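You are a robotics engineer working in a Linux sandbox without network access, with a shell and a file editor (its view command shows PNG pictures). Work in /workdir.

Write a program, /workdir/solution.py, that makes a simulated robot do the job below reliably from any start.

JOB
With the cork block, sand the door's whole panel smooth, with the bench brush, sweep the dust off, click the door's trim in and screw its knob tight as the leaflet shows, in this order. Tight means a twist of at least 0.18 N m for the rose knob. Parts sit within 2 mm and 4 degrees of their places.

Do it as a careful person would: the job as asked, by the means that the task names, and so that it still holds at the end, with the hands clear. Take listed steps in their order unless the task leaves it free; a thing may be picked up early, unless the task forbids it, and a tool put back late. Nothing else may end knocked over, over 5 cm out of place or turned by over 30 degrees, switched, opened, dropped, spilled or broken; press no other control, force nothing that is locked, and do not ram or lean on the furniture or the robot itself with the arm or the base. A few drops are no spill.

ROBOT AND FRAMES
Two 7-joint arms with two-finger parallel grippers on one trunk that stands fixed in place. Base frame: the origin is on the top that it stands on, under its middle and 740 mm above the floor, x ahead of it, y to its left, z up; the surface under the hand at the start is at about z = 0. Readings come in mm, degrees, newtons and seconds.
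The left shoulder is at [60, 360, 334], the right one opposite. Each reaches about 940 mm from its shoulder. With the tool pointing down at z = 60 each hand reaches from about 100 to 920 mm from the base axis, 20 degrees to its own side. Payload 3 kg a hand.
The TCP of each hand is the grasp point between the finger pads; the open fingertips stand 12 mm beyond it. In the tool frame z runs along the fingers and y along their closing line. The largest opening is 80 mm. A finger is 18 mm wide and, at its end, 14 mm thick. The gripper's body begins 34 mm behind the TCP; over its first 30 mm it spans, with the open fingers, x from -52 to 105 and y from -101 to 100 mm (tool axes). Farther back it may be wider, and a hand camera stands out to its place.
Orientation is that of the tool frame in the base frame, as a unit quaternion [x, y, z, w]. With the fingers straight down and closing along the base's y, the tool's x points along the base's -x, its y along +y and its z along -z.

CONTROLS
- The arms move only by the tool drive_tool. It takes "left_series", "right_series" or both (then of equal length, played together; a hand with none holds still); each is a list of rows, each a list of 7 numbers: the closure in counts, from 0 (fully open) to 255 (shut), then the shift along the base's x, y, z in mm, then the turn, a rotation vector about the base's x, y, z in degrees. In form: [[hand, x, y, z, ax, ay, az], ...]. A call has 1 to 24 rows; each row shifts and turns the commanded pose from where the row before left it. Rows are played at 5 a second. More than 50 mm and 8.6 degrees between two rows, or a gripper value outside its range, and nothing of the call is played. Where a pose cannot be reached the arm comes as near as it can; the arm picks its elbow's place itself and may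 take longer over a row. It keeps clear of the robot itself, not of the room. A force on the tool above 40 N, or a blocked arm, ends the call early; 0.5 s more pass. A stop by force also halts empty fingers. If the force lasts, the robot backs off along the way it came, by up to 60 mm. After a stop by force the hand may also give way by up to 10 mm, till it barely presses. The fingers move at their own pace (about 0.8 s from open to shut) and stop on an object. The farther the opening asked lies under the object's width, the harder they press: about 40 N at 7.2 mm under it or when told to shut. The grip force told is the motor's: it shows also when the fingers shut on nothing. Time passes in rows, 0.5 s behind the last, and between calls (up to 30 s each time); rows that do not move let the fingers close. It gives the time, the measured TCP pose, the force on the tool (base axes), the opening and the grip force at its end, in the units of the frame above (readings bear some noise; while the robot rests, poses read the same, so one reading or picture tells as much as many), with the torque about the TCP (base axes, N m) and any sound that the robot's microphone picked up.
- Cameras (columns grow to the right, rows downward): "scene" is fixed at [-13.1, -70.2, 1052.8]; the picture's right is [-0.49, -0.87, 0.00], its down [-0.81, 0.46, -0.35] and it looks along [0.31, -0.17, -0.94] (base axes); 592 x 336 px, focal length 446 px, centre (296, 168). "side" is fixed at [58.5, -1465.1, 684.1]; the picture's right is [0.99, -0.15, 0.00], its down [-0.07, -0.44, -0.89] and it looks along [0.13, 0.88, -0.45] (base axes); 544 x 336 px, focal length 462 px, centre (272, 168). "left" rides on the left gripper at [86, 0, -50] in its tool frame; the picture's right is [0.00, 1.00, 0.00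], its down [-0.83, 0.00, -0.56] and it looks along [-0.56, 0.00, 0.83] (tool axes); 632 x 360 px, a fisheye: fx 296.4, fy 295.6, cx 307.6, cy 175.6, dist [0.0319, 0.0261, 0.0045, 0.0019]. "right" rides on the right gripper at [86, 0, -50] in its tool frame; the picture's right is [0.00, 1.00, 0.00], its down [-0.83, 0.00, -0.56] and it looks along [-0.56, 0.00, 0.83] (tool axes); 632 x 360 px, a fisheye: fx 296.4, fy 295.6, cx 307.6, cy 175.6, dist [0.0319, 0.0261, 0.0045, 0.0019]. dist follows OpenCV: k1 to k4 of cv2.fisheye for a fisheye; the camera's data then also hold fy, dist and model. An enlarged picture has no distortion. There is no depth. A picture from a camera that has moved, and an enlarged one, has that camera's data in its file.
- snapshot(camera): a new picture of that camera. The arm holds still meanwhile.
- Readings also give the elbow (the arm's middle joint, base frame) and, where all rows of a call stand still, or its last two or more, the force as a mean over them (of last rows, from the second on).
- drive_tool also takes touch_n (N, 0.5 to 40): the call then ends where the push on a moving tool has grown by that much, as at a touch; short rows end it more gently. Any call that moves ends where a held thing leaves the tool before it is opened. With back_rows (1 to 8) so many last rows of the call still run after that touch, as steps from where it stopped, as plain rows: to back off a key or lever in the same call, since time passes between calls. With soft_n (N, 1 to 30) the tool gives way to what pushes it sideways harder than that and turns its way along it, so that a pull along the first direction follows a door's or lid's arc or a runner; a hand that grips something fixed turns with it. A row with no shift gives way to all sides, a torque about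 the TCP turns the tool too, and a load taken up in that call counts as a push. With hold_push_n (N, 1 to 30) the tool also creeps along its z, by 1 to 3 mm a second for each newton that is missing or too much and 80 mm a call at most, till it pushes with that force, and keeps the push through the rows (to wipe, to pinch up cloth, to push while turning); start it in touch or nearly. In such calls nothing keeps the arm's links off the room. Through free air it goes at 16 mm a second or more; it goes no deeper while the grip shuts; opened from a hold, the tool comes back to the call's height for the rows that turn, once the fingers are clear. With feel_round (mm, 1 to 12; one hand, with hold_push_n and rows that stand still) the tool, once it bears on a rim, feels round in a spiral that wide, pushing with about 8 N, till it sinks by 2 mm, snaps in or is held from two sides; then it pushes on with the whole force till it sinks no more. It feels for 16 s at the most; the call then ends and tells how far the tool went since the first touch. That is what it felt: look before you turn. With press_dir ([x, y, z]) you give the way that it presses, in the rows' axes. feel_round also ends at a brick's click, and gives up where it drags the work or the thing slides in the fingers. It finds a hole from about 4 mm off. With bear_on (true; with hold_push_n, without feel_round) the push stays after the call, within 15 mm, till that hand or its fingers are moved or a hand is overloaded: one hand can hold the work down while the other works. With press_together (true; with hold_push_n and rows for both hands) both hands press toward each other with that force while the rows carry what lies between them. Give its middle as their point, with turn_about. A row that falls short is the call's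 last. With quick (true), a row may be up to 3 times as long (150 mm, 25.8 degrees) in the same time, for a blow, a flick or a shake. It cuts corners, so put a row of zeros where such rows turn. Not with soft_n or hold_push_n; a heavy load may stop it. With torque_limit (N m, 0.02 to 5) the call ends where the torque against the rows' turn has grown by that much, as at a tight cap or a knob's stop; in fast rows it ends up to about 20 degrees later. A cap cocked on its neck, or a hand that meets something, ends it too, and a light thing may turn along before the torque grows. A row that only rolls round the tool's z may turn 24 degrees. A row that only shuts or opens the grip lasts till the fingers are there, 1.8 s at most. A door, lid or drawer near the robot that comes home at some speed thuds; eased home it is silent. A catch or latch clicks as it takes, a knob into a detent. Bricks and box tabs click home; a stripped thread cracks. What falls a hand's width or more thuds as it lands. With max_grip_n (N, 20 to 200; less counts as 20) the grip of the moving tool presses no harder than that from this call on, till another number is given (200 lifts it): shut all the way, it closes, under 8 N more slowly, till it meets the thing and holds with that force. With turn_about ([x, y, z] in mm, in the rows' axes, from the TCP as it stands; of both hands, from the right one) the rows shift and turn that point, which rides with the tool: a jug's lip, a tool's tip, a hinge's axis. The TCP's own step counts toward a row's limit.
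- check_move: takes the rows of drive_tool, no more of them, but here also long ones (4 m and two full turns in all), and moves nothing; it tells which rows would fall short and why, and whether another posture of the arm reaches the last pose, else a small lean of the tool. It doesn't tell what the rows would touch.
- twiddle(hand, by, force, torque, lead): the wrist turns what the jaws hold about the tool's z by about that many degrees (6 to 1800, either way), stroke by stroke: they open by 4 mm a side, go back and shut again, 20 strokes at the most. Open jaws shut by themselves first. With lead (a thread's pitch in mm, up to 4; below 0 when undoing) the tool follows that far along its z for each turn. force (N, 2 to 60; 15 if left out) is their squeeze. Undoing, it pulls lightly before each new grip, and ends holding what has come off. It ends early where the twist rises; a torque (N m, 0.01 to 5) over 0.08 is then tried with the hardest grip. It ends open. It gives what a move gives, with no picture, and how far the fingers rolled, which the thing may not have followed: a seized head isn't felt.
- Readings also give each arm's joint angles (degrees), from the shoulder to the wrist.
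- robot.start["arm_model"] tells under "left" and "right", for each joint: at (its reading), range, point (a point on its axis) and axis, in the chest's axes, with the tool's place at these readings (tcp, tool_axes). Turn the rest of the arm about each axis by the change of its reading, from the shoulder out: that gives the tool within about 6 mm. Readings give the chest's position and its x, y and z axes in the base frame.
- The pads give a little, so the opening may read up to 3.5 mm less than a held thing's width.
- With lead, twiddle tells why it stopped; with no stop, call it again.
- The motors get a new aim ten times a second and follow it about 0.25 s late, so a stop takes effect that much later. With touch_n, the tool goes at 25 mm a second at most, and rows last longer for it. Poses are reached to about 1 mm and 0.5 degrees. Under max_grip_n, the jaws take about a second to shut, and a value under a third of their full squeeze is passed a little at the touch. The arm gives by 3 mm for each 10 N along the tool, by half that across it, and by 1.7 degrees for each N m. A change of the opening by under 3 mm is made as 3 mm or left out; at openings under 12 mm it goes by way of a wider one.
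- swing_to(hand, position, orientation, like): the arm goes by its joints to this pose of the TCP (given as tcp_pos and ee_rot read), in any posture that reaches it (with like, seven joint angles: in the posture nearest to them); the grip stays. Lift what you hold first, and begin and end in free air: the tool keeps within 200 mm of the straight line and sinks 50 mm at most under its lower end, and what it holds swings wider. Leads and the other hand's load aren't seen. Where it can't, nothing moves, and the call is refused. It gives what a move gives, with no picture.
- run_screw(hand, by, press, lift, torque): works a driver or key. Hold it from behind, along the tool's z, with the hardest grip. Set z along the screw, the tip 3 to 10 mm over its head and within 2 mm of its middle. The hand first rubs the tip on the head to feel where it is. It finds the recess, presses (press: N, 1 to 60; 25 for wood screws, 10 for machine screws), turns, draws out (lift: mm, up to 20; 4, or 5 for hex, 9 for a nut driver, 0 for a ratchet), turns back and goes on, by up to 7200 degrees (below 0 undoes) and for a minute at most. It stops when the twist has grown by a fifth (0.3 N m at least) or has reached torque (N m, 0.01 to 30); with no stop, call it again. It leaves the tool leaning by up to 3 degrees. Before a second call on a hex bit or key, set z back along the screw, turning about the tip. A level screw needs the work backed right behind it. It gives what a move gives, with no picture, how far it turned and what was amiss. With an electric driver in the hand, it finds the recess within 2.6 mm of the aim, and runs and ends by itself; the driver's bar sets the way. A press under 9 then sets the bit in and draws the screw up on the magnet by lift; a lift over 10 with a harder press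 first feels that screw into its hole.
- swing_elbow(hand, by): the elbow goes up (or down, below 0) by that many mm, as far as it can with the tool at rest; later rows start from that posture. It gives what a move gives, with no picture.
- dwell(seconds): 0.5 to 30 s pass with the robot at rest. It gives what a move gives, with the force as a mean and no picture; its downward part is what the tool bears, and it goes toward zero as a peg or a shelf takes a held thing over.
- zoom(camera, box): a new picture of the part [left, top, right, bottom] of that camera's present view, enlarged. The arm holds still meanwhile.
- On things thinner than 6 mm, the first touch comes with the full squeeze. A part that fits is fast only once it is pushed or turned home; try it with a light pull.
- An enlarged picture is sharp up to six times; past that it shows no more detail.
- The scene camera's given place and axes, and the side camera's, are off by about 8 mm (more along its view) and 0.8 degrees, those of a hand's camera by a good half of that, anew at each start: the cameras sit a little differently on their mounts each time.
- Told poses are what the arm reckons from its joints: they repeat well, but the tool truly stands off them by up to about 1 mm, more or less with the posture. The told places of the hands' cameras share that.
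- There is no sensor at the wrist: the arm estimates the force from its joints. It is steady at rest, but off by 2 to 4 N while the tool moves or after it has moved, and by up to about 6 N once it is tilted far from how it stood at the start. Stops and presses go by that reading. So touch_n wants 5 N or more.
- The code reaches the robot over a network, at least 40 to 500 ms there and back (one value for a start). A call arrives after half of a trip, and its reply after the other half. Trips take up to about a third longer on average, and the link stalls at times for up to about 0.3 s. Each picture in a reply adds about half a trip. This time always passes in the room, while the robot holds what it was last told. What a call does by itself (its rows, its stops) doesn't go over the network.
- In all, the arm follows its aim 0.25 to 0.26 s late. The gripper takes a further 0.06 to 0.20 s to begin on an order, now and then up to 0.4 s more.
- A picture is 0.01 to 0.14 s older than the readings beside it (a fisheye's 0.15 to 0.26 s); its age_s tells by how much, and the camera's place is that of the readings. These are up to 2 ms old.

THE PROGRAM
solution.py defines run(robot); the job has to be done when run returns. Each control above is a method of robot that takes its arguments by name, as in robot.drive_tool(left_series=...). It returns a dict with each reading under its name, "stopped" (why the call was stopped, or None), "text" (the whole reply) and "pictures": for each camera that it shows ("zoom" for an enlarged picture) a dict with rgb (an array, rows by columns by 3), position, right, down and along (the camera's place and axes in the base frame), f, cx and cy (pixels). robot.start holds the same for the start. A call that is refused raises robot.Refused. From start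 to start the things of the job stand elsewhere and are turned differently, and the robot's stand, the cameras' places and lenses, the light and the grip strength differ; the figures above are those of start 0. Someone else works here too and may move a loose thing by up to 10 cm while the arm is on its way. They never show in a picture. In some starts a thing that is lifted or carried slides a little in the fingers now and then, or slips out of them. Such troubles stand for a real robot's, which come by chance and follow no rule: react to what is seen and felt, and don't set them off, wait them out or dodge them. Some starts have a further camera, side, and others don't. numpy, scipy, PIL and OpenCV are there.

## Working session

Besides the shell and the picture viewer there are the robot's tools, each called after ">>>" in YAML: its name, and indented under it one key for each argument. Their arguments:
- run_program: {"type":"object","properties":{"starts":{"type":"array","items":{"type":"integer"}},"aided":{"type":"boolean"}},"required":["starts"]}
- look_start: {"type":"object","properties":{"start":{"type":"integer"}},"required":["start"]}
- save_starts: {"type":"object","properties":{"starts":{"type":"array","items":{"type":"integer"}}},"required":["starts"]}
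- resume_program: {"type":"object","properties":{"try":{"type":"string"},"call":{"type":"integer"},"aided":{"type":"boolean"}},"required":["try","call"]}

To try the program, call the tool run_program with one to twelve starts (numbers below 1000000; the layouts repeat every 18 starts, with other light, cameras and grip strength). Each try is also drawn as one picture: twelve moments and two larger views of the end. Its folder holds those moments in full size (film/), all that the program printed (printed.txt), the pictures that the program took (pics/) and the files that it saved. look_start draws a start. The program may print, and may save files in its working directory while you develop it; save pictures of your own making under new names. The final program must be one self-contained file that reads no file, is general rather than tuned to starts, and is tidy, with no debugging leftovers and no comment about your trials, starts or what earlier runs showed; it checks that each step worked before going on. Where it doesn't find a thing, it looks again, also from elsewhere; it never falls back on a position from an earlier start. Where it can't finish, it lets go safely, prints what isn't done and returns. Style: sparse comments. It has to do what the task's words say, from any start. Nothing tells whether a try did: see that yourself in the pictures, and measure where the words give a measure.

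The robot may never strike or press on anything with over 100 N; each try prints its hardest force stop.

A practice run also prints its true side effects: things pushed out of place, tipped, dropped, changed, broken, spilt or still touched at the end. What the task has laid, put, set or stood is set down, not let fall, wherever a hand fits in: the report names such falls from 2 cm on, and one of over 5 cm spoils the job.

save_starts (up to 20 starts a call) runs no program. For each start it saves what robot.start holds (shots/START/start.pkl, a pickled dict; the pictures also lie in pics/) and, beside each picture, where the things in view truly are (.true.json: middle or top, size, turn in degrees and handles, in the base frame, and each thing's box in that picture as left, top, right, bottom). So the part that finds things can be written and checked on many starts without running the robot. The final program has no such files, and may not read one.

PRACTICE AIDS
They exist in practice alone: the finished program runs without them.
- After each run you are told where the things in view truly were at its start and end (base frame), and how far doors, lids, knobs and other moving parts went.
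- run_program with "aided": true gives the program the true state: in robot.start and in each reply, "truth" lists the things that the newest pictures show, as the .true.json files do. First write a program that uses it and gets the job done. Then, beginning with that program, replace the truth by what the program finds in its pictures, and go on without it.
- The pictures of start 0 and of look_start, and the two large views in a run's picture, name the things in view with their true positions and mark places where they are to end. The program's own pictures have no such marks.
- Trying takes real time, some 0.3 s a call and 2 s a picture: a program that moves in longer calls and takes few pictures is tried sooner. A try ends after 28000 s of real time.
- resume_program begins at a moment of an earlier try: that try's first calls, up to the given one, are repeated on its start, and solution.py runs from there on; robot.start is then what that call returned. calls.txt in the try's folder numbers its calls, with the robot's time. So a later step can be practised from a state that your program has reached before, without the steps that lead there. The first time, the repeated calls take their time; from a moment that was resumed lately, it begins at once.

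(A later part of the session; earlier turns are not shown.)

View /workdir/dev/m1.png

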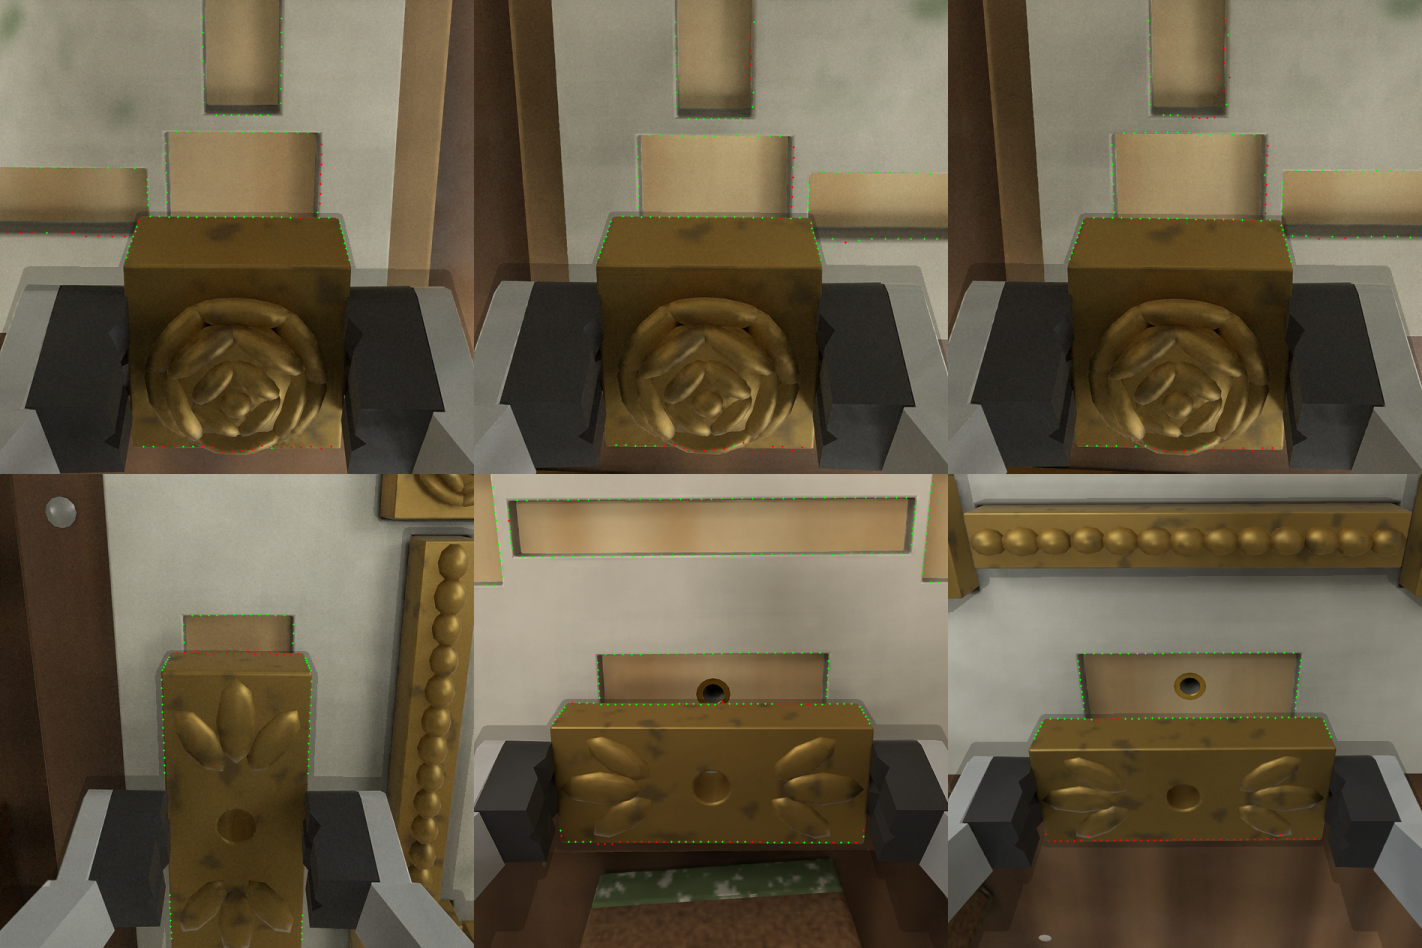

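```bash
cd /workdir; ls; ls src dev; wc -l src/*.py; cat src/a_base.py src/b_view.py
```

```text
dev
pics
runs
shots
solution.py
src
start0
dev:
ba.npy
ba.py
build.sh
dv.py
exp1.py
exp2.py
exp3.py
kin.py
lg.sh
lib0.py
m1.png
m2.png
meas.py
mont.py
tail.py
vis.py

src:
a_base.py
b_view.py
c_arm.py
d_things.py
e_scene.py
f_job.py
   99 src/a_base.py
  168 src/b_view.py
  135 src/c_arm.py
  138 src/d_things.py
  118 src/e_scene.py
  346 src/f_job.py
 1004 total
"""Sand and sweep the door's panel, click its trim in and screw its knob on.

Poses are 4x4 matrices in the base frame (mm, degrees). A hand's frame has its origin at the TCP,
z up out of the wrist, y along the closing line and x pointing away from the hand's camera.
"""
from collections import namedtuple
from contextlib import suppress
from functools import partial
from itertools import product

import cv2
import numpy as np
from numpy.linalg import inv, norm
from scipy.ndimage import gaussian_filter1d, map_coordinates
from scipy.optimize import least_squares
from scipy.spatial.transform import Rotation as Rot

# Length, width and height of each kind of thing; its frame lies in the middle of its underside.
SIZE = {'rose': (30, 30, 12), 'long strip': (184, 14, 12), 'short strip': (108, 14, 12), 'plate': (66, 28, 10),
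        'cork block': (96, 54, 40), 'brush': (104, 36, 50), 'knob': (31, 31, 50), 'holder': (56, 56, 26)}
TRIM = ('rose', 'long strip', 'short strip', 'plate')
TOOLS = ('cork block', 'brush')
RELIEF = {'rose': 8, 'long strip': 4, 'short strip': 4, 'plate': 1}
HEAD_RADIUS, HEAD_HEIGHT, STUD_RADIUS, STUD_LENGTH = 15.5, 39, 2.5, 18
# The door's frame lies on the middle of its panel; the knob's end is towards -y.
DOOR, PANEL, HOLE = (-105, 105, -196, 144), (52.5, 90), (0, -163)
JIG = [(-120, 120, -224, 172, -30, -18), (-90, 90, -221, 169, -18, -6), (*DOOR, -18, 0)]
DOOR_HEIGHT, POCKET_DEPTH, PLAY = 30, 5, 1.25
POCKETS = ([('rose', x, y, 0) for y in (-112, 112) for x in (-74, 74)]
           + [('long strip', x, 0, -90) for x in (-74, 74)]
           + [('short strip', 0, y, 0) for y in (-112, 112)] + [('plate', *HOLE, 0)])
FLIP = np.diag([-1.0, 1.0, -1.0])
MOUNT = np.array([[0, 0.8275, 0.5614, -86], [1, 0, 0, 0], [0, 0.5614, -0.8275, 50], [0, 0, 0, 1]])
FINGERTIP = 12
HAND_BOXES = [(-20, 20, -103, 103, 34, 125), (20, 54, -18, 18, 46, 88), (-108, -20, -15, 15, 50, 100),
              (-50, 50, -90, 90, 115, 160), (-50, 50, -50, 50, 160, 290)]
FOLDED, STRETCHED = 232, 680
ELBOW_INWARD = np.array([108, 80, -85, 20, 90, 0, -55])
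HIGH, CLOSE_UP = 360, 110

Thing = namedtuple('Thing', 'kind pose')


class Failed(Exception):
    """A step could not be done."""


def pose(p=(0, 0, 0), yaw=0.0, pitch=0.0, roll=0.0):
    T = np.eye(4)
    T[:3, :3] = Rot.from_euler('ZYX', [yaw, pitch, roll], degrees=True).as_matrix()
    T[:3, 3] = p
    return T


def nudge(v):
    return pose(v[:3], *v[3:6])


def angles(T):
    return Rot.from_matrix(T[:3, :3]).as_euler('ZYX', degrees=True)


def carry(T, points):
    return np.asarray(points, float) @ T[:3, :3].T + T[:3, 3]


def raised(T, dz):
    return pose((0, 0, dz)) @ T


def wrap(angle, period=360):
    return (angle + period / 2) % period - period / 2


def corners(x0, x1, y0, y1, z0, z1):
    return np.array(list(product((x0, x1), (y0, y1), (z0, z1))), float)


def seat(pocket):
    """Frame of a pocket's mouth in the door's frame."""
    return pose((pocket[1], pocket[2], 0), pocket[3])


def box_of(kind):
    length, width, height = SIZE[kind]
    return -length / 2, length / 2, -width / 2, width / 2, 0, height + RELIEF.get(kind, 0)


def block(size):
    return corners(-size[0] / 2, size[0] / 2, -size[1] / 2, size[1] / 2, 0, size[2])


def grid(*axes):
    return np.stack(np.meshgrid(*axes), -1).reshape(-1, len(axes)).astype(float)


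def finger_boxes(width):
    return [(-x, x, *sorted((side * (width / 2 + near), side * (width / 2 + far))), low, high) for side in (-1, 1)
            for x, near, far, low, high in ((9, 0, 14, -FINGERTIP, 8), (11, 2, 20, 8, 16), (11, 7, 26, 16, 35))]


class View:
    """A picture from a hand's camera, with the mounting error of that camera taken out."""

    def __init__(self, picture, hand, error, width, white):
        self.picture, self.rgb, self.hand = picture, picture['rgb'], hand.copy()
        axes = np.stack([picture[k] for k in ('right', 'down', 'along')], 1)
        self.hand[:3, :3] = Rot.from_matrix(axes @ MOUNT[:3, :3].T).as_matrix()
        self.frame = self.hand @ MOUNT @ nudge(error)
        self.eye = self.frame[:3, 3]
        self.blue = self.rgb[..., 2].astype(np.float32)
        self.logs = np.log(cv2.GaussianBlur(self.rgb.astype(np.float32), (0, 0), 1) + 4) - np.float32(white)
        red, self.light, blue = np.moveaxis(self.logs, -1, 0)
        # Bench and door have no yellowness; gold has much of it and the pink knob less than none.
        self.yellow, self.warm = 2 * self.light - red - blue, red - blue
        self.gold = np.clip(self.yellow, 0, 0.5) * 2 * (red > self.light)
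        self.hidden = np.zeros(self.blue.shape, bool)
        for box in finger_boxes(width) + [(-20, 20, -103, 103, 34, 50)]:
            self.hidden |= self.cover(carry(self.hand, corners(*box)), 6)

    def project(self, points):
        c = self.picture
        x, y, z = np.moveaxis(carry(inv(self.frame), points), -1, 0)
        if 'dist' in c:
            r = np.hypot(x, y) + 1e-9
            t = np.arctan2(r, z)
            scale = t * np.polyval([*c['dist'][::-1], 1], t * t) / r
        else:
            scale = 1 / np.maximum(z, 1e-3)
        return np.stack([c['cx'] + c['f'] * scale * x, c['cy'] + c.get('fy', c['f']) * scale * y], -1)

    def ground(self, uv, z):
        """Where the rays through pixels of an enlarged picture meet the height z."""
        c = self.picture
        rays = np.c_[(np.reshape(uv, (-1, 2)) - (c['cx'], c['cy'])) / c['f'], np.ones(np.size(uv) // 2)] @ self.frame[:3, :3].T
        return self.eye + rays * ((z - self.eye[2]) / rays[:, 2:])

    def cover(self, points, grow=0):
        """The pixels that the hull of these points covers."""
        hull = cv2.convexHull(np.clip(self.project(points), -1e4, 1e4).round().astype(np.int32))
        mask = cv2.fillConvexPoly(np.zeros(self.blue.shape, np.uint8), hull, 1)
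        return (cv2.polylines(mask, [hull], True, 1, 2 * grow) if grow else mask) > 0

    def inside(self, uv, margin=0):
        return ((uv > margin) & (uv < np.array(self.rgb.shape[1::-1]) - 1 - margin)).all(-1)

    def flat(self, image, frame, half, step):
        """The image laid onto the xy plane of a frame; rows run along y and columns along x."""
        x, y = np.meshgrid(*[np.arange(-round(h / step), round(h / step) + 1) * step for h in half])
        uv = self.project(carry(frame, np.stack([x, y, 0 * x], -1))).astype(np.float32)
        return cv2.remap(image, uv[..., 0], uv[..., 1], cv2.INTER_LINEAR)

    def edges(self, image, lines, reach):
        """Where the image rises most steeply across each model line, within reach mm of it."""
        points, tangents, outward = lines
        uv = self.project(points)
        along = self.project(points + tangents) - uv
        along /= norm(along, axis=1)[:, None]
        across = along[:, ::-1] * [-1, 1]
        across *= np.sign(((self.project(points + outward) - uv) * across).sum(1))[:, None]
        per_mm = self.picture['f'] / norm(points - self.eye, axis=1)
        span = np.maximum(reach * per_mm, 4)
        offsets = np.linspace(-1, 1, 61) * span[:, None]
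        at = (uv[:, None, None] + offsets[..., None, None] * across[:, None, None]
              + np.arange(-3, 4)[:, None] * along[:, None, None])
        profile = map_coordinates(image, [at[..., 1], at[..., 0]], order=1).mean(2)
        slope = gaussian_filter1d(profile, 2, axis=1, order=1)
        peak = np.clip((slope * np.hamming(121)[30:91]).argmax(1), 1, 59)
        before, top, after = (slope[np.arange(len(peak)), peak + k] for k in (-1, 0, 1))
        shift = np.clip(0.5 * (before - after) / np.minimum(before - 2 * top + after, -1e-9), -1, 1)
        found = uv + across * ((peak + shift - 30) * span / 30)[:, None]
        free = self.inside(uv, span[:, None] + 4) & (map_coordinates(self.hidden, (uv.T[::-1] + found.T[::-1]) / 2, order=0) == 0)
        good = free & (peak > 2) & (peak < 58) & (top > 0.25 * np.percentile(top * free, 90))
        return found, across / per_mm[:, None], good, free

    def misfit(self, points, seen):
        found, across, good, _ = seen
        return ((self.project(points) - found) * across).sum(1) * good


def place_lines(T, lines):
    return carry(T, lines[0]), lines[1] @ T[:3, :3].T, lines[2] @ T[:3, :3].T


def side_lines(x0, x1, y0, y1, sign, gap):
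    """Points along a rectangle with its tangents and normals."""
    rows = []
    for a, b in (((x0, y0), (x1, y0)), ((x1, y0), (x1, y1)), ((x1, y1), (x0, y1)), ((x0, y1), (x0, y0))):
        a, b = np.array([*a, 0.0]), np.array([*b, 0.0])
        length = norm(b - a)
        t = (b - a) / length
        rows += [(a + s * t, t, sign * np.cross(t, (0, 0, 1))) for s in np.linspace(2.5, length - 2.5, int(length / gap) + 3)]
    return tuple(np.array(rows).transpose(1, 0, 2))


def pocket_lines(pocket, gap):
    length, width = (np.array(SIZE[pocket[0]][:2]) + PLAY) / 2
    return place_lines(seat(pocket), side_lines(-length, length, -width, width, 1, gap))


def join(all_lines):
    return tuple(np.concatenate(column) for column in zip(*all_lines))


def match(view, image, template, frame, half, step, yaws, method=cv2.TM_CCOEFF_NORMED):
    """Best score and pose of a template on the xy plane of a frame."""
    flat = view.flat(image, frame, (half, half), step)
    middle = (len(flat) - 1) / 2
    best = (-np.inf, None)
    for yaw in yaws:
        turned = cv2.warpAffine(flat, cv2.getRotationMatrix2D((middle, middle), yaw, 1), flat.shape[::-1])
        _, score, _, at = cv2.minMaxLoc(cv2.matchTemplate(turned, template, method))
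        if score > best[0]:
            x, y = (np.array(at) + (np.array(template.shape[::-1]) - 1) / 2 - middle) * step
            best = (score, frame @ pose(yaw=yaw) @ pose((x, y, 0)))
    return best


def door_template(step):
    x, y = np.meshgrid(np.arange(-120, 121, step), np.arange(-210, 211, step))
    template = ((x > DOOR[0]) & (x < DOOR[1]) & (y > DOOR[2]) & (y < DOOR[3])).astype(np.float32)
    for pocket in POCKETS:
        local = carry(inv(seat(pocket)), np.stack([x, y, 0 * x], -1))
        template[(abs(local[..., :2]) < np.array(SIZE[pocket[0]][:2]) / 2).all(-1)] = 0.3
    return template


def fit_pose(view, stages, lines_at, start, sigma):
    """Move a model until its lines lie on the edges of each (image, reach); gives its pose and the edges that agree."""
    v = np.zeros(6)
    for image, reach in stages:
        lines = lines_at(carry(inv(start @ nudge(v)), view.eye))
        seen = view.edges(image, place_lines(start @ nudge(v), lines), reach)

        def residuals(v):
            off = view.misfit(carry(start @ nudge(v), lines[0]), seen) * 5 / reach
            return np.r_[np.sign(off) * np.sqrt(np.log1p(off ** 2)), 2 * v / sigma]
        v = least_squares(residuals, v, x_scale=np.minimum(sigma, 1), max_nfev=20).x
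    found, across, good, free = seen
    return start @ nudge(v), (found, across, good & (abs(residuals(v)[:-6]) < 1.15), free)


def agreement(seen):
    return seen[2].sum() / max(seen[3].sum(), 8)


def calibrate(views, door, firmness):
    """The door's pose and the camera's mounting error, from several views of the empty pockets."""
    lines = join([pocket_lines(pocket, 12) for pocket in POCKETS])
    sights = []
    for view in views:
        _, rough = match(view, view.blue, door_template(2), door, 250, 2, (-3, -1, 1, 3))
        _, seen = fit_pose(view, product([view.blue], (7, 5, 3, 2, 1.2)), lambda _: lines, rough, (30, 30, 30, 5, 3, 3))
        if agreement(seen) > 0.6:
            sights.append((view, seen))
    if len(sights) < 3:
        raise Failed('the door could not be measured')

    def residuals(v):
        points = carry(door @ nudge(v[6:12]), lines[0])
        out = [v[:6] * 0.01, v[6:12] * np.maximum(firmness, (0, 0, 3, 0, 3, 3)), v[12:] * np.tile([1, 1, 1, 8, 8, 8], len(sights))]
        for (view, seen), sag in zip(sights, v[12:].reshape(-1, 6)):
            view.frame = view.hand @ MOUNT @ nudge(v[:6]) @ nudge(sag)
            out.append(view.misfit(points, seen))
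        return np.concatenate(out)
    v = least_squares(residuals, np.zeros(12 + 6 * len(sights)), max_nfev=20).x
    return door @ nudge(v[6:12]), v[:6]
```

```bash
cd /workdir; cat src/c_arm.py
```

```text
class Arm:
    def __init__(self, robot, side):
        self.robot, self.side = robot, side
        self.shoulder = np.add(robot.start['arm_model'][side]['point'][1], robot.start['chest position'])
        self.outward = np.sign(self.shoulder[1])
        self.rest = pose((self.shoulder[0] + 280, self.shoulder[1] + 260 * self.outward, HIGH), 30 * self.outward, 20)
        self.error, self.white = np.zeros(6), np.zeros(3)
        self.closure, self.load, self.heard = 0, None, ''
        self.read(robot.start)

    def read(self, reply):
        self.reply = reply
        self.pose = pose(reply[self.side + '_tcp_pos'])
        self.pose[:3, :3] = Rot.from_quat(reply[self.side + '_ee_rot']).as_matrix() @ FLIP
        self.width, self.joints = reply[self.side + '_grip_width'], reply[self.side + '_joint angles']
        self.heard += str(reply.get('heard', ''))
        return reply

    def bearing(self, p):
        return np.degrees(np.arctan2(p[1] - self.shoulder[1], p[0] - self.shoulder[0]))

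    def stretch(self, T):
        """Distance from shoulder to wrist with the elbow up, and the hand's twist off the arm's plane."""
        x, y, z = (carry(T, (0, 0, 207)) - self.shoulder) @ T[:3, :3]
        return np.hypot(np.hypot(x, y) - 88, z), np.degrees(np.arctan2(y, x))

    def strain(self, T):
        distance, twist = self.stretch(T)
        return max(FOLDED - distance, 0) / 2 + max(distance - STRETCHED, 0) * 2 + max(abs(twist) - 100, 0) + abs(twist) / 40

    def unfolded(self, T):
        """The pose, pushed away from the shoulder as far as the elbow needs."""
        outward = pose(carry(pose(yaw=self.bearing(T[:3, 3])), (2, 0, 0)))
        while self.stretch(T)[0] < FOLDED:
            T = outward @ T
        return T

    def path(self, start, target, step=40, detour=False):
        """Poses on the straight way to a target; with detour, bowed round the space too near the shoulder."""
        ends = np.array([[*T[:3, 3], *angles(T)] for T in (start, target)])
        for end in ends:
            end[3] = self.bearing(end) + wrap(end[3] - self.bearing(end))
        change = ends[1] - ends[0]
        count = int(max(norm(change[:3]) / step, norm(change[3:]) / 7.5)) + 1
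        poses = [nudge(v) for v in np.linspace(*ends, count + 1)[1:-1]]
        return [self.unfolded(T) if detour else T for T in poses] + [target]

    def play(self, rows, **options):
        """Play rows; tells whether one of the options ended them, and fails on any other stop."""
        series = [[self.closure, *map(float, row)] for row in rows]
        for i in range(0, len(series), 24):
            stopped = self.read(self.robot.drive_tool(**{self.side + '_series': series[i:i + 24]}, **options))['stopped']
            if self.load and self.width < self.load.width - 5:
                kind, self.load = self.load.kind, None
                raise Failed(f'the {kind} slipped out of the fingers')
            if stopped and not options:
                raise Failed(stopped)
            if stopped:
                return True
        return False

    def follow(self, poses, **options):
        rows = []
        for a, b in zip([self.pose] + poses, poses):
            row = np.r_[b[:3, 3] - a[:3, 3], Rot.from_matrix(b[:3, :3] @ a[:3, :3].T).as_rotvec(degrees=True)]
            parts = int(max(norm(row[:3]) / 49, norm(row[3:]) / 8.5)) + 1
            rows += [row / parts] * parts
        return self.play(rows + [np.zeros(6)], **options)

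    def move(self, target, step=40, detour=False, **options):
        return self.follow(self.path(self.pose, target, step, detour), **options)

    def swing(self, T, swivel):
        """High in free air: go to a pose with the elbow up (0) or swung inward (1)."""
        turn = -self.outward * self.bearing(T[:3, 3])
        like = np.array([turn, -10, 0, 140, 0, 70, turn + self.outward * angles(T)[0]]) + swivel * ELBOW_INWARD
        self.read(self.robot.swing_to(hand=self.side, position=T[:3, 3].tolist(), like=like.tolist(),
                                      orientation=Rot.from_matrix(T[:3, :3] @ FLIP).as_quat().tolist()))

    def roll(self, by, **options):
        count = int(abs(by) / 24) + 1
        return self.play([(0, 0, 0, 0, 0, by / count)] * count, **options)

    def settle(self, target, points, tolerance):
        """Hop down onto a pose until these points of the hand stand there; the joints stick in small side steps."""
        for _ in range(8):
            self.follow([raised(target, 7), raised(target, 7), raised(target, 3), target])
            if norm((carry(self.pose, points) - carry(target, points))[:, :2], axis=1).max() < tolerance:
                return

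    def press(self, force, count, **options):
        return self.play(np.zeros((count, 6)), hold_push_n=force, press_dir=[0, 0, -1], **options)

    def sink(self, target, depth, enough):
        """Lower the held thing into an opening, feeling round for it if need be; tells whether it went in."""
        self.move(raised(target, -depth), 0.7, touch_n=9)
        for radius in (3, 6):
            if target[2, 3] - self.pose[2, 3] < enough:
                self.press(9, 3, feel_round=radius)
        return target[2, 3] - self.pose[2, 3] >= enough

    def snapped(self):
        return self.heard.rfind('snap') > self.heard.rfind('pop')

    def tighten(self, torque):
        reply = self.read(self.robot.twiddle(hand=self.side, by=60, force=15, torque=torque, lead=1))
        return 'torque asked for' in (reply['stopped'] or '')

    def open_to(self, width, **options):
        self.load = None
        self.closure = int(np.clip(255 * (1 - width / 80), 0, 255))
        self.play([np.zeros(6)], **options)

    def aim(self, point, distance, yaw, pitch):
        """The hand's pose from which its camera looks at a point."""
        T = pose(yaw=yaw, pitch=pitch)
        T[:3, 3] = point - carry(T @ MOUNT, (0, 0, distance))
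        return self.unfolded(T)

    def snapshot(self):
        return View(self.robot.snapshot(camera=self.side)['pictures'][self.side], self.pose, self.error, self.width, self.white)

    def zoom(self, points):
        """An enlarged picture that takes in these points."""
        lens = self.robot.start['pictures'][self.side]
        view = View(lens, self.pose, self.error, self.width, self.white)
        view.frame = self.pose @ MOUNT @ nudge(self.error)
        uv = view.project(points)
        size = np.array(lens['rgb'].shape[1::-1])
        half = np.clip(np.ptp(uv, axis=0).max() / 2, 50, size.min() / 2)
        middle = np.clip((uv.min(0) + uv.max(0)) / 2, half, size - half)
        reply = self.robot.zoom(camera=self.side, box=[int(v) for v in (*(middle - half), *(middle + half))])
        return View(reply['pictures']['zoom'], self.pose, self.error, self.width, self.white)
```

```bash
cd /workdir; cat src/d_things.py
```

```text
def box_lines(size, eye):
    """The outline of a box as seen from a point in its own frame."""
    limits = np.array([block(size).min(0), block(size).max(0)])
    facing = np.array([eye < limits[0], eye > limits[1]])
    rows = []
    for k, a, b in product(range(3), (0, 1), (0, 1)):
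        i, j = (k + 1) % 3, (k + 2) % 3
        if facing[a, i] != facing[b, j]:
            for s in np.linspace(limits[0, k] + 1.5, limits[1, k] - 1.5, min(int(size[k] / 1.5), 40)):
                point, outward = np.zeros(3), np.zeros(3)
                point[[k, i, j]] = s, limits[a, i], limits[b, j]
                outward[[i, j]] = 2 * a - 1, 2 * b - 1
                rows.append((point, np.eye(3)[k], outward))
    return tuple(np.array(rows).transpose(1, 0, 2))


def arc_lines(radius, z, degrees):
    outward = np.array([pose(yaw=a)[:3, 0] for a in degrees])
    return outward * radius + (0, 0, z), np.cross((0, 0, 1), outward), outward


def blobs(mask, least):
    """Masks of the connected patches of at least so many pixels."""
    clean = cv2.morphologyEx(mask.astype(np.uint8), cv2.MORPH_OPEN, np.ones((3, 3)))
    count, labels, stats, _ = cv2.connectedComponentsWithStats(cv2.morphologyEx(clean, cv2.MORPH_CLOSE, np.ones((3, 3))))
    return [labels == i for i in range(1, count) if stats[i, cv2.CC_STAT_AREA] >= least]


def pixels(mask):
    return np.argwhere(mask)[:, ::-1].astype(float)


def pixel_size(view, z):
    return (view.eye[2] - z) / view.picture['f']


def footprint(view, mask, z):
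    """Pose, length and width of the smallest rectangle round a patch."""
    middle, sides, yaw = cv2.minAreaRect(view.ground(pixels(mask), z)[:, :2].astype(np.float32))
    return pose((*middle, z), wrap(yaw + 90 * (sides[1] > sides[0]), 180)), max(sides), min(sides)


def fit_trim(view, mask, floor):
    """The trim that best explains a gold patch lying at this height, if any does."""
    rough, length, width = footprint(view, mask, floor + 6)
    image = -view.gold * cv2.dilate(mask.astype(np.uint8), np.ones((7, 7)))
    best = (0.8, None)
    for kind in TRIM:
        size = SIZE[kind]
        if -5 < length - size[0] < 28 and -5 < width - size[1] < 28:
            T, _ = fit_pose(view, product([image], (8, 6, 2 + 4 * pixel_size(view, floor))), partial(box_lines, size),
                            raised(rough, -6), (20, 20, 1e-3, 40, 1e-3, 1e-3))
            covered = view.cover(carry(T, block(size))) & ~view.hidden
            overlap = (covered & mask).sum() / (covered | mask).sum()
            if overlap > best[0]:
                best = (overlap, Thing(kind, pose(T[:3, 3], wrap(angles(T)[0], 90 if kind == 'rose' else 180))))
    return best[1]


def find_tool(view, kind, floor, centre, half):
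    """The cork block by its grain, the brush by the colour of its back."""
    scale = 1 / pixel_size(view, floor)
    yellow = cv2.GaussianBlur(view.yellow, (0, 0), 1.5 * scale)
    if kind == 'brush':
        likeness = np.exp(-((yellow - 0.13) / 0.055) ** 2)
    else:
        grey = np.log(view.rgb.astype(np.float32).mean(2) + 4)
        grain = abs(cv2.GaussianBlur(grey, (0, 0), 0.7 * scale) - cv2.GaussianBlur(grey, (0, 0), 1.8 * scale))
        grain = cv2.medianBlur(np.clip(grain * 5000, 0, 255).astype(np.uint8), 2 * int(5 * scale) + 1)
        likeness = np.clip((grain - np.median(grain)) / 30, 0, 1) * np.exp(-((yellow - 0.05) / 0.1) ** 4)
    image = (likeness * (view.warm > 0.35) * ~view.hidden).astype(np.float32)
    length, width, height = SIZE[kind]
    T = pose((*centre[:2], floor + height - 3))
    for reach, step, yaws in ((half, 3, range(-90, 90, 6)), (80, 1, range(-5, 6))):
        top = np.pad(np.ones((round(width / step), round(length / step)), np.float32), 12 // step)
        score, T = match(view, image, np.where(top, 1 / top.sum(), -1 / (1 - top).sum()), T, reach, step, yaws, cv2.TM_CCORR)
    return score, Thing(kind, raised(T, 3 - height))


def find_knob(view, floor):
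    """The knob standing in its holder, by the middle of its pink head."""
    foot = floor + SIZE['holder'][2] - STUD_LENGTH
    pink = (view.yellow < -0.17) & (view.warm > 0.1) & ~view.hidden
    for mask in blobs(pink, 300 / pixel_size(view, floor) ** 2):
        middle = view.ground(pixels(mask).mean(0), foot + HEAD_HEIGHT)[0]
        if 26 < footprint(view, mask, foot + HEAD_HEIGHT)[2] < 44:
            return [Thing('knob', pose((*middle[:2], foot)))]
    return []


def find_leaflets(view, door):
    """Points on the leaflets, which lean back from where their paper meets the bench."""
    frame, step = pose((*view.eye[:2], door[2, 3] - DOOR_HEIGHT)), 4
    paper = (view.warm < 0.2) & (abs(view.yellow) < 0.12) & ~view.cover(carry(door, corners(*DOOR, 0, 0)), 5)
    bench = (view.warm > 0.25) & (cv2.GaussianBlur(view.yellow, (0, 0), 2) < np.median(view.yellow) + 0.04) & ~view.hidden
    paper, bench = (view.flat(mask.astype(np.float32), frame, (400, 400), step) for mask in (paper, bench))
    middle = len(paper) // 2
    feet = []
    for row in range(len(paper)):
        for column in middle + np.flatnonzero(paper[row, middle:] > 0.5):
            if paper[row, column:column + 15].sum() > 7:
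                if bench[row, column - 5:column].sum() > 2:
                    feet.append((column - middle, row - middle, 0))
                break
    feet = np.reshape(feet, (-1, 3))
    straight = (abs(feet[:, None] - feet[None]) <= (1, 3, 0)).all(2).sum(1) >= 4
    return (carry(frame, feet[straight] * step)[:, None] + np.outer(np.arange(0, 266, 12), (0.51, 0, 1))).reshape(-1, 3)


def find_clutter(view, floor):
    """Points on whatever else differs from the bench; a long patch counts as a post at its near end."""
    bench = np.maximum(cv2.medianBlur(np.clip(view.warm * 100, 0, 255).astype(np.uint8), 101) / 100, np.median(view.warm))
    gold = view.gold > 0.38
    points = [view.ground(pixels(mask)[::7], floor + 14) for mask in blobs(gold & ~view.hidden, 100)]
    for mask in blobs((view.warm > bench + 0.3) & ~gold & ~view.hidden, 300):
        shadow = view.ground(pixels(mask), floor) - view.eye
        outward = pose(yaw=np.degrees(np.arctan2(*shadow.mean(0)[1::-1])))
        (near, left, _), (far, right, _) = np.percentile(shadow @ outward[:3, :3], (0, 100), axis=0)
        radius = min(right - left, far - near, 30) / 2
        height = (view.eye[2] - floor) * max(1 - (near + radius) / max(far - radius, 1), 0) + 10
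        post = grid(near + np.linspace(0, 2 * radius, 5), (left + right) / 2 * near / far + np.linspace(-radius, radius, 5),
                    np.arange(0, height, 10))
        points.append(carry(outward, post) + (*view.eye[:2], floor))
    return np.concatenate(points + [np.zeros((0, 3))])


def judge_panel(view, door):
    """The share of the panel's marks that are still brown ridges, and the green haze of dust between them."""
    logs = view.flat(cv2.GaussianBlur(view.logs, (0, 0), 1 / pixel_size(view, door[2, 3])), door, PANEL, 1)
    disc = cv2.getStructuringElement(cv2.MORPH_ELLIPSE, (25, 25))
    red, green, _ = np.moveaxis(cv2.morphologyEx(logs, cv2.MORPH_BLACKHAT, disc), -1, 0)
    ridges = np.mean((red < 1.1 * green)[green > 0.08])
    yellow = cv2.GaussianBlur(view.flat(view.yellow, door, (PANEL[0], 101), 1), (0, 0), 1.5)
    floor = np.median(cv2.erode(yellow, disc), axis=1)
    clean = np.mean([np.percentile(rows, 10) for rows in (yellow[:5], yellow[-5:])])
    return ridges, np.median(floor[20:-20]) - clean
```

```bash
cd /workdir; cat src/e_scene.py
```

```text
def surface(T, box, gap=5):
    """Points on the top and the sides of a box."""
    points = grid(*[np.linspace(low, high, int((high - low) / gap) + 2) for low, high in np.reshape(box, (3, 2))])
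    return carry(T, points[(points == box[1::2]).any(1) | (points == box[::2])[:, :2].any(1)])


def clearance(T, boxes, points):
    """Distance from the nearest point to the boxes of a frame; below zero where a point lies inside one."""
    limits = np.reshape(boxes, (-1, 3, 2))
    local = carry(inv(T), points)
    local = local[((local > limits.min((0, 2)) - 12) & (local < limits.max((0, 2)) + 12)).all(1)].T[:, None]
    out = np.maximum(limits[..., 0].T[..., None] - local, local - limits[..., 1].T[..., None])
    return (norm(np.maximum(out, 0), axis=0) + np.minimum(out.max(0), 0)).min(initial=12)


def crowding(T, width, points):
    return max(10 - clearance(T, HAND_BOXES + finger_boxes(width), points), 0) ** 2 / 4


class Scene:
    """The door, what has been fitted to it, and what the last survey showed round it."""

    def __init__(self, door, shoulders):
        self.door, self.floor = door, door[2, 3] - DOOR_HEIGHT
        turn, z = grid(np.radians(np.arange(-120, 121, 7)), np.arange(0, 450, 15)).T
        column = np.c_[np.where(z < 250, 103, 125)[:, None] * np.c_[np.cos(turn), np.sin(turn)], z]
        self.columns = [column + shoulder * (1, 1, 0) for shoulder in shoulders]
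        self.fitted, self.things, self.leaflets = [], [], {}
        self.clutter = np.zeros((0, 3))

    def over_door(self, p):
        x, y, _ = carry(inv(self.door), p)
        return DOOR[0] < x < DOOR[1] and DOOR[2] < y < DOOR[3]

    def hide(self, view, things, grow):
        for thing in things:
            view.hidden |= view.cover(carry(thing.pose, corners(*box_of(thing.kind))), grow)

    def find(self, view, kinds, centre, half):
        """The loose things of these kinds that a view shows."""
        self.hide(view, self.fitted, 3)
        things = find_knob(view, self.floor) if 'knob' in kinds else []
        for kind in set(kinds) & set(TOOLS):
            score, thing = find_tool(view, kind, self.floor, centre, half)
            things += [thing] * (score > 0.45)
        if set(kinds) & set(TRIM):
            for mask in blobs((view.gold > 0.38) & ~view.hidden, 500 / pixel_size(view, self.floor) ** 2):
                on_door = self.over_door(view.ground(pixels(mask).mean(0), self.door[2, 3] + 6)[0])
                things.append(fit_trim(view, mask, self.floor + DOOR_HEIGHT * on_door))
        return [thing for thing in things if thing and thing.kind in kinds]

    def update(self, view, spot):
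        self.leaflets[spot] = find_leaflets(view, self.door)
        self.things = self.find(view, SIZE, view.eye, 400)
        self.things += [Thing('holder', pose((*thing.pose[:2, 3], self.floor))) for thing in self.things if thing.kind == 'knob']
        self.hide(view, self.things, 5)
        view.hidden |= view.cover(carry(self.door, np.concatenate([corners(*box) for box in JIG])), 5)
        self.clutter = find_clutter(view, self.floor)

    def obstacles(self, but=None):
        points = [surface(self.door, box, 8) for box in JIG] + [self.clutter, *self.leaflets.values(), *self.columns]
        points += [surface(thing.pose, box_of(thing.kind)) for thing in self.things + self.fitted if thing is not but]
        return np.concatenate(points)

    def free_places(self, kind, near):
        """Clear spots of the bench beside the door, round a point."""
        points, reach = self.obstacles(), SIZE[kind][0] / 2 + 35
        side = np.sign(near[1] - self.door[1, 3])
        spots = grid(self.door[0, 3] + np.arange(-100, 101, 25), self.door[1, 3] + side * np.arange(230, 381, 25), [self.floor])
        return [pose(p) for p in spots if clearance(pose(p), [(-reach, reach, -50, 50, 0, 60)], points) > 0][::2]


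# For each kind: how high over its underside the fingertips end, how the hand may be turned and shifted on it.
GRIPS = {'rose': (4, (0, 90, 180, 270), (0,)),
         'long strip': (4, (0, 180), (-15, -30, 0)),
         'short strip': (4, (0, 180), (0, -15, 15, -30, 30)),
         'plate': (3.5, (0, 90, 180, 270), (0,)),
         'cork block': (14, (0, 180), (0,)),
         'brush': (27, (0, 180), (0,)),
         'knob': (29, range(0, 360, 30), (0,))}

Grip = namedtuple('Grip', 'kind hand width opening')
Plan = namedtuple('Plan', 'cost arm thing grip place')
PITCHES, AWKWARD, WORST = (20, 10, 28, 0, 35), 30, 90


def grips(kind, pitches):
    """Ways to hold a thing, each with its cost; a grip gives the hand's pose in the thing's frame."""
    tips, yaws, shifts = GRIPS[kind]
    for yaw, shift, pitch, gap in product(yaws, shifts, pitches, (9, 5)):
        hand = pose(yaw=yaw) @ pose((shift, 0, 0), 0, pitch)
        hand[2, 3] = tips - carry(hand, corners(-9, 9, 0, 0, -FINGERTIP, 0))[:, 2].min()
        width = SIZE[kind][yaw % 180 == 0]
        cost = abs(pitch - 17) / 10 + 3 * (pitch > 30) + abs(shift - shifts[0]) / 10 + (gap < 9) + (width > 60)
        yield cost, Grip(kind, hand, width, min(width + 2 * gap, 80))


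def best_plan(scene, arms, kind, places, pitches):
    """The easiest way to take a thing of this kind to one of some places; the first place is preferred."""
    best = Plan(WORST, None, None, None, None)
    things = [thing for thing in scene.things if thing.kind == kind]
    for thing in [thing for thing in things if scene.over_door(thing.pose[:3, 3])] or things:
        obstacles = scene.obstacles(but=thing)
        for (arm, change), (cost, grip) in product(arms.items(), list(grips(kind, pitches))):
            pick = thing.pose @ grip.hand
            cost += change + max(arm.strain(raised(pick, dz)) for dz in (0, CLOSE_UP))
            if cost < best.cost:
                cost += max(crowding(raised(pick, dz), width, obstacles) for dz, width in ((0, grip.opening), (50, 80), (CLOSE_UP, 80)))
            for k, place in enumerate(places if cost < best.cost else []):
                put = place @ grip.hand
                total = cost + 8 * (k > 0) + max(arm.strain(raised(put, dz)) for dz in (0, 40))
                if total < best.cost:
                    total += crowding(raised(put, 8), grip.width + 8, obstacles)
                if total < best.cost:
                    best = Plan(total, arm, thing, grip, place)
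    return best
```

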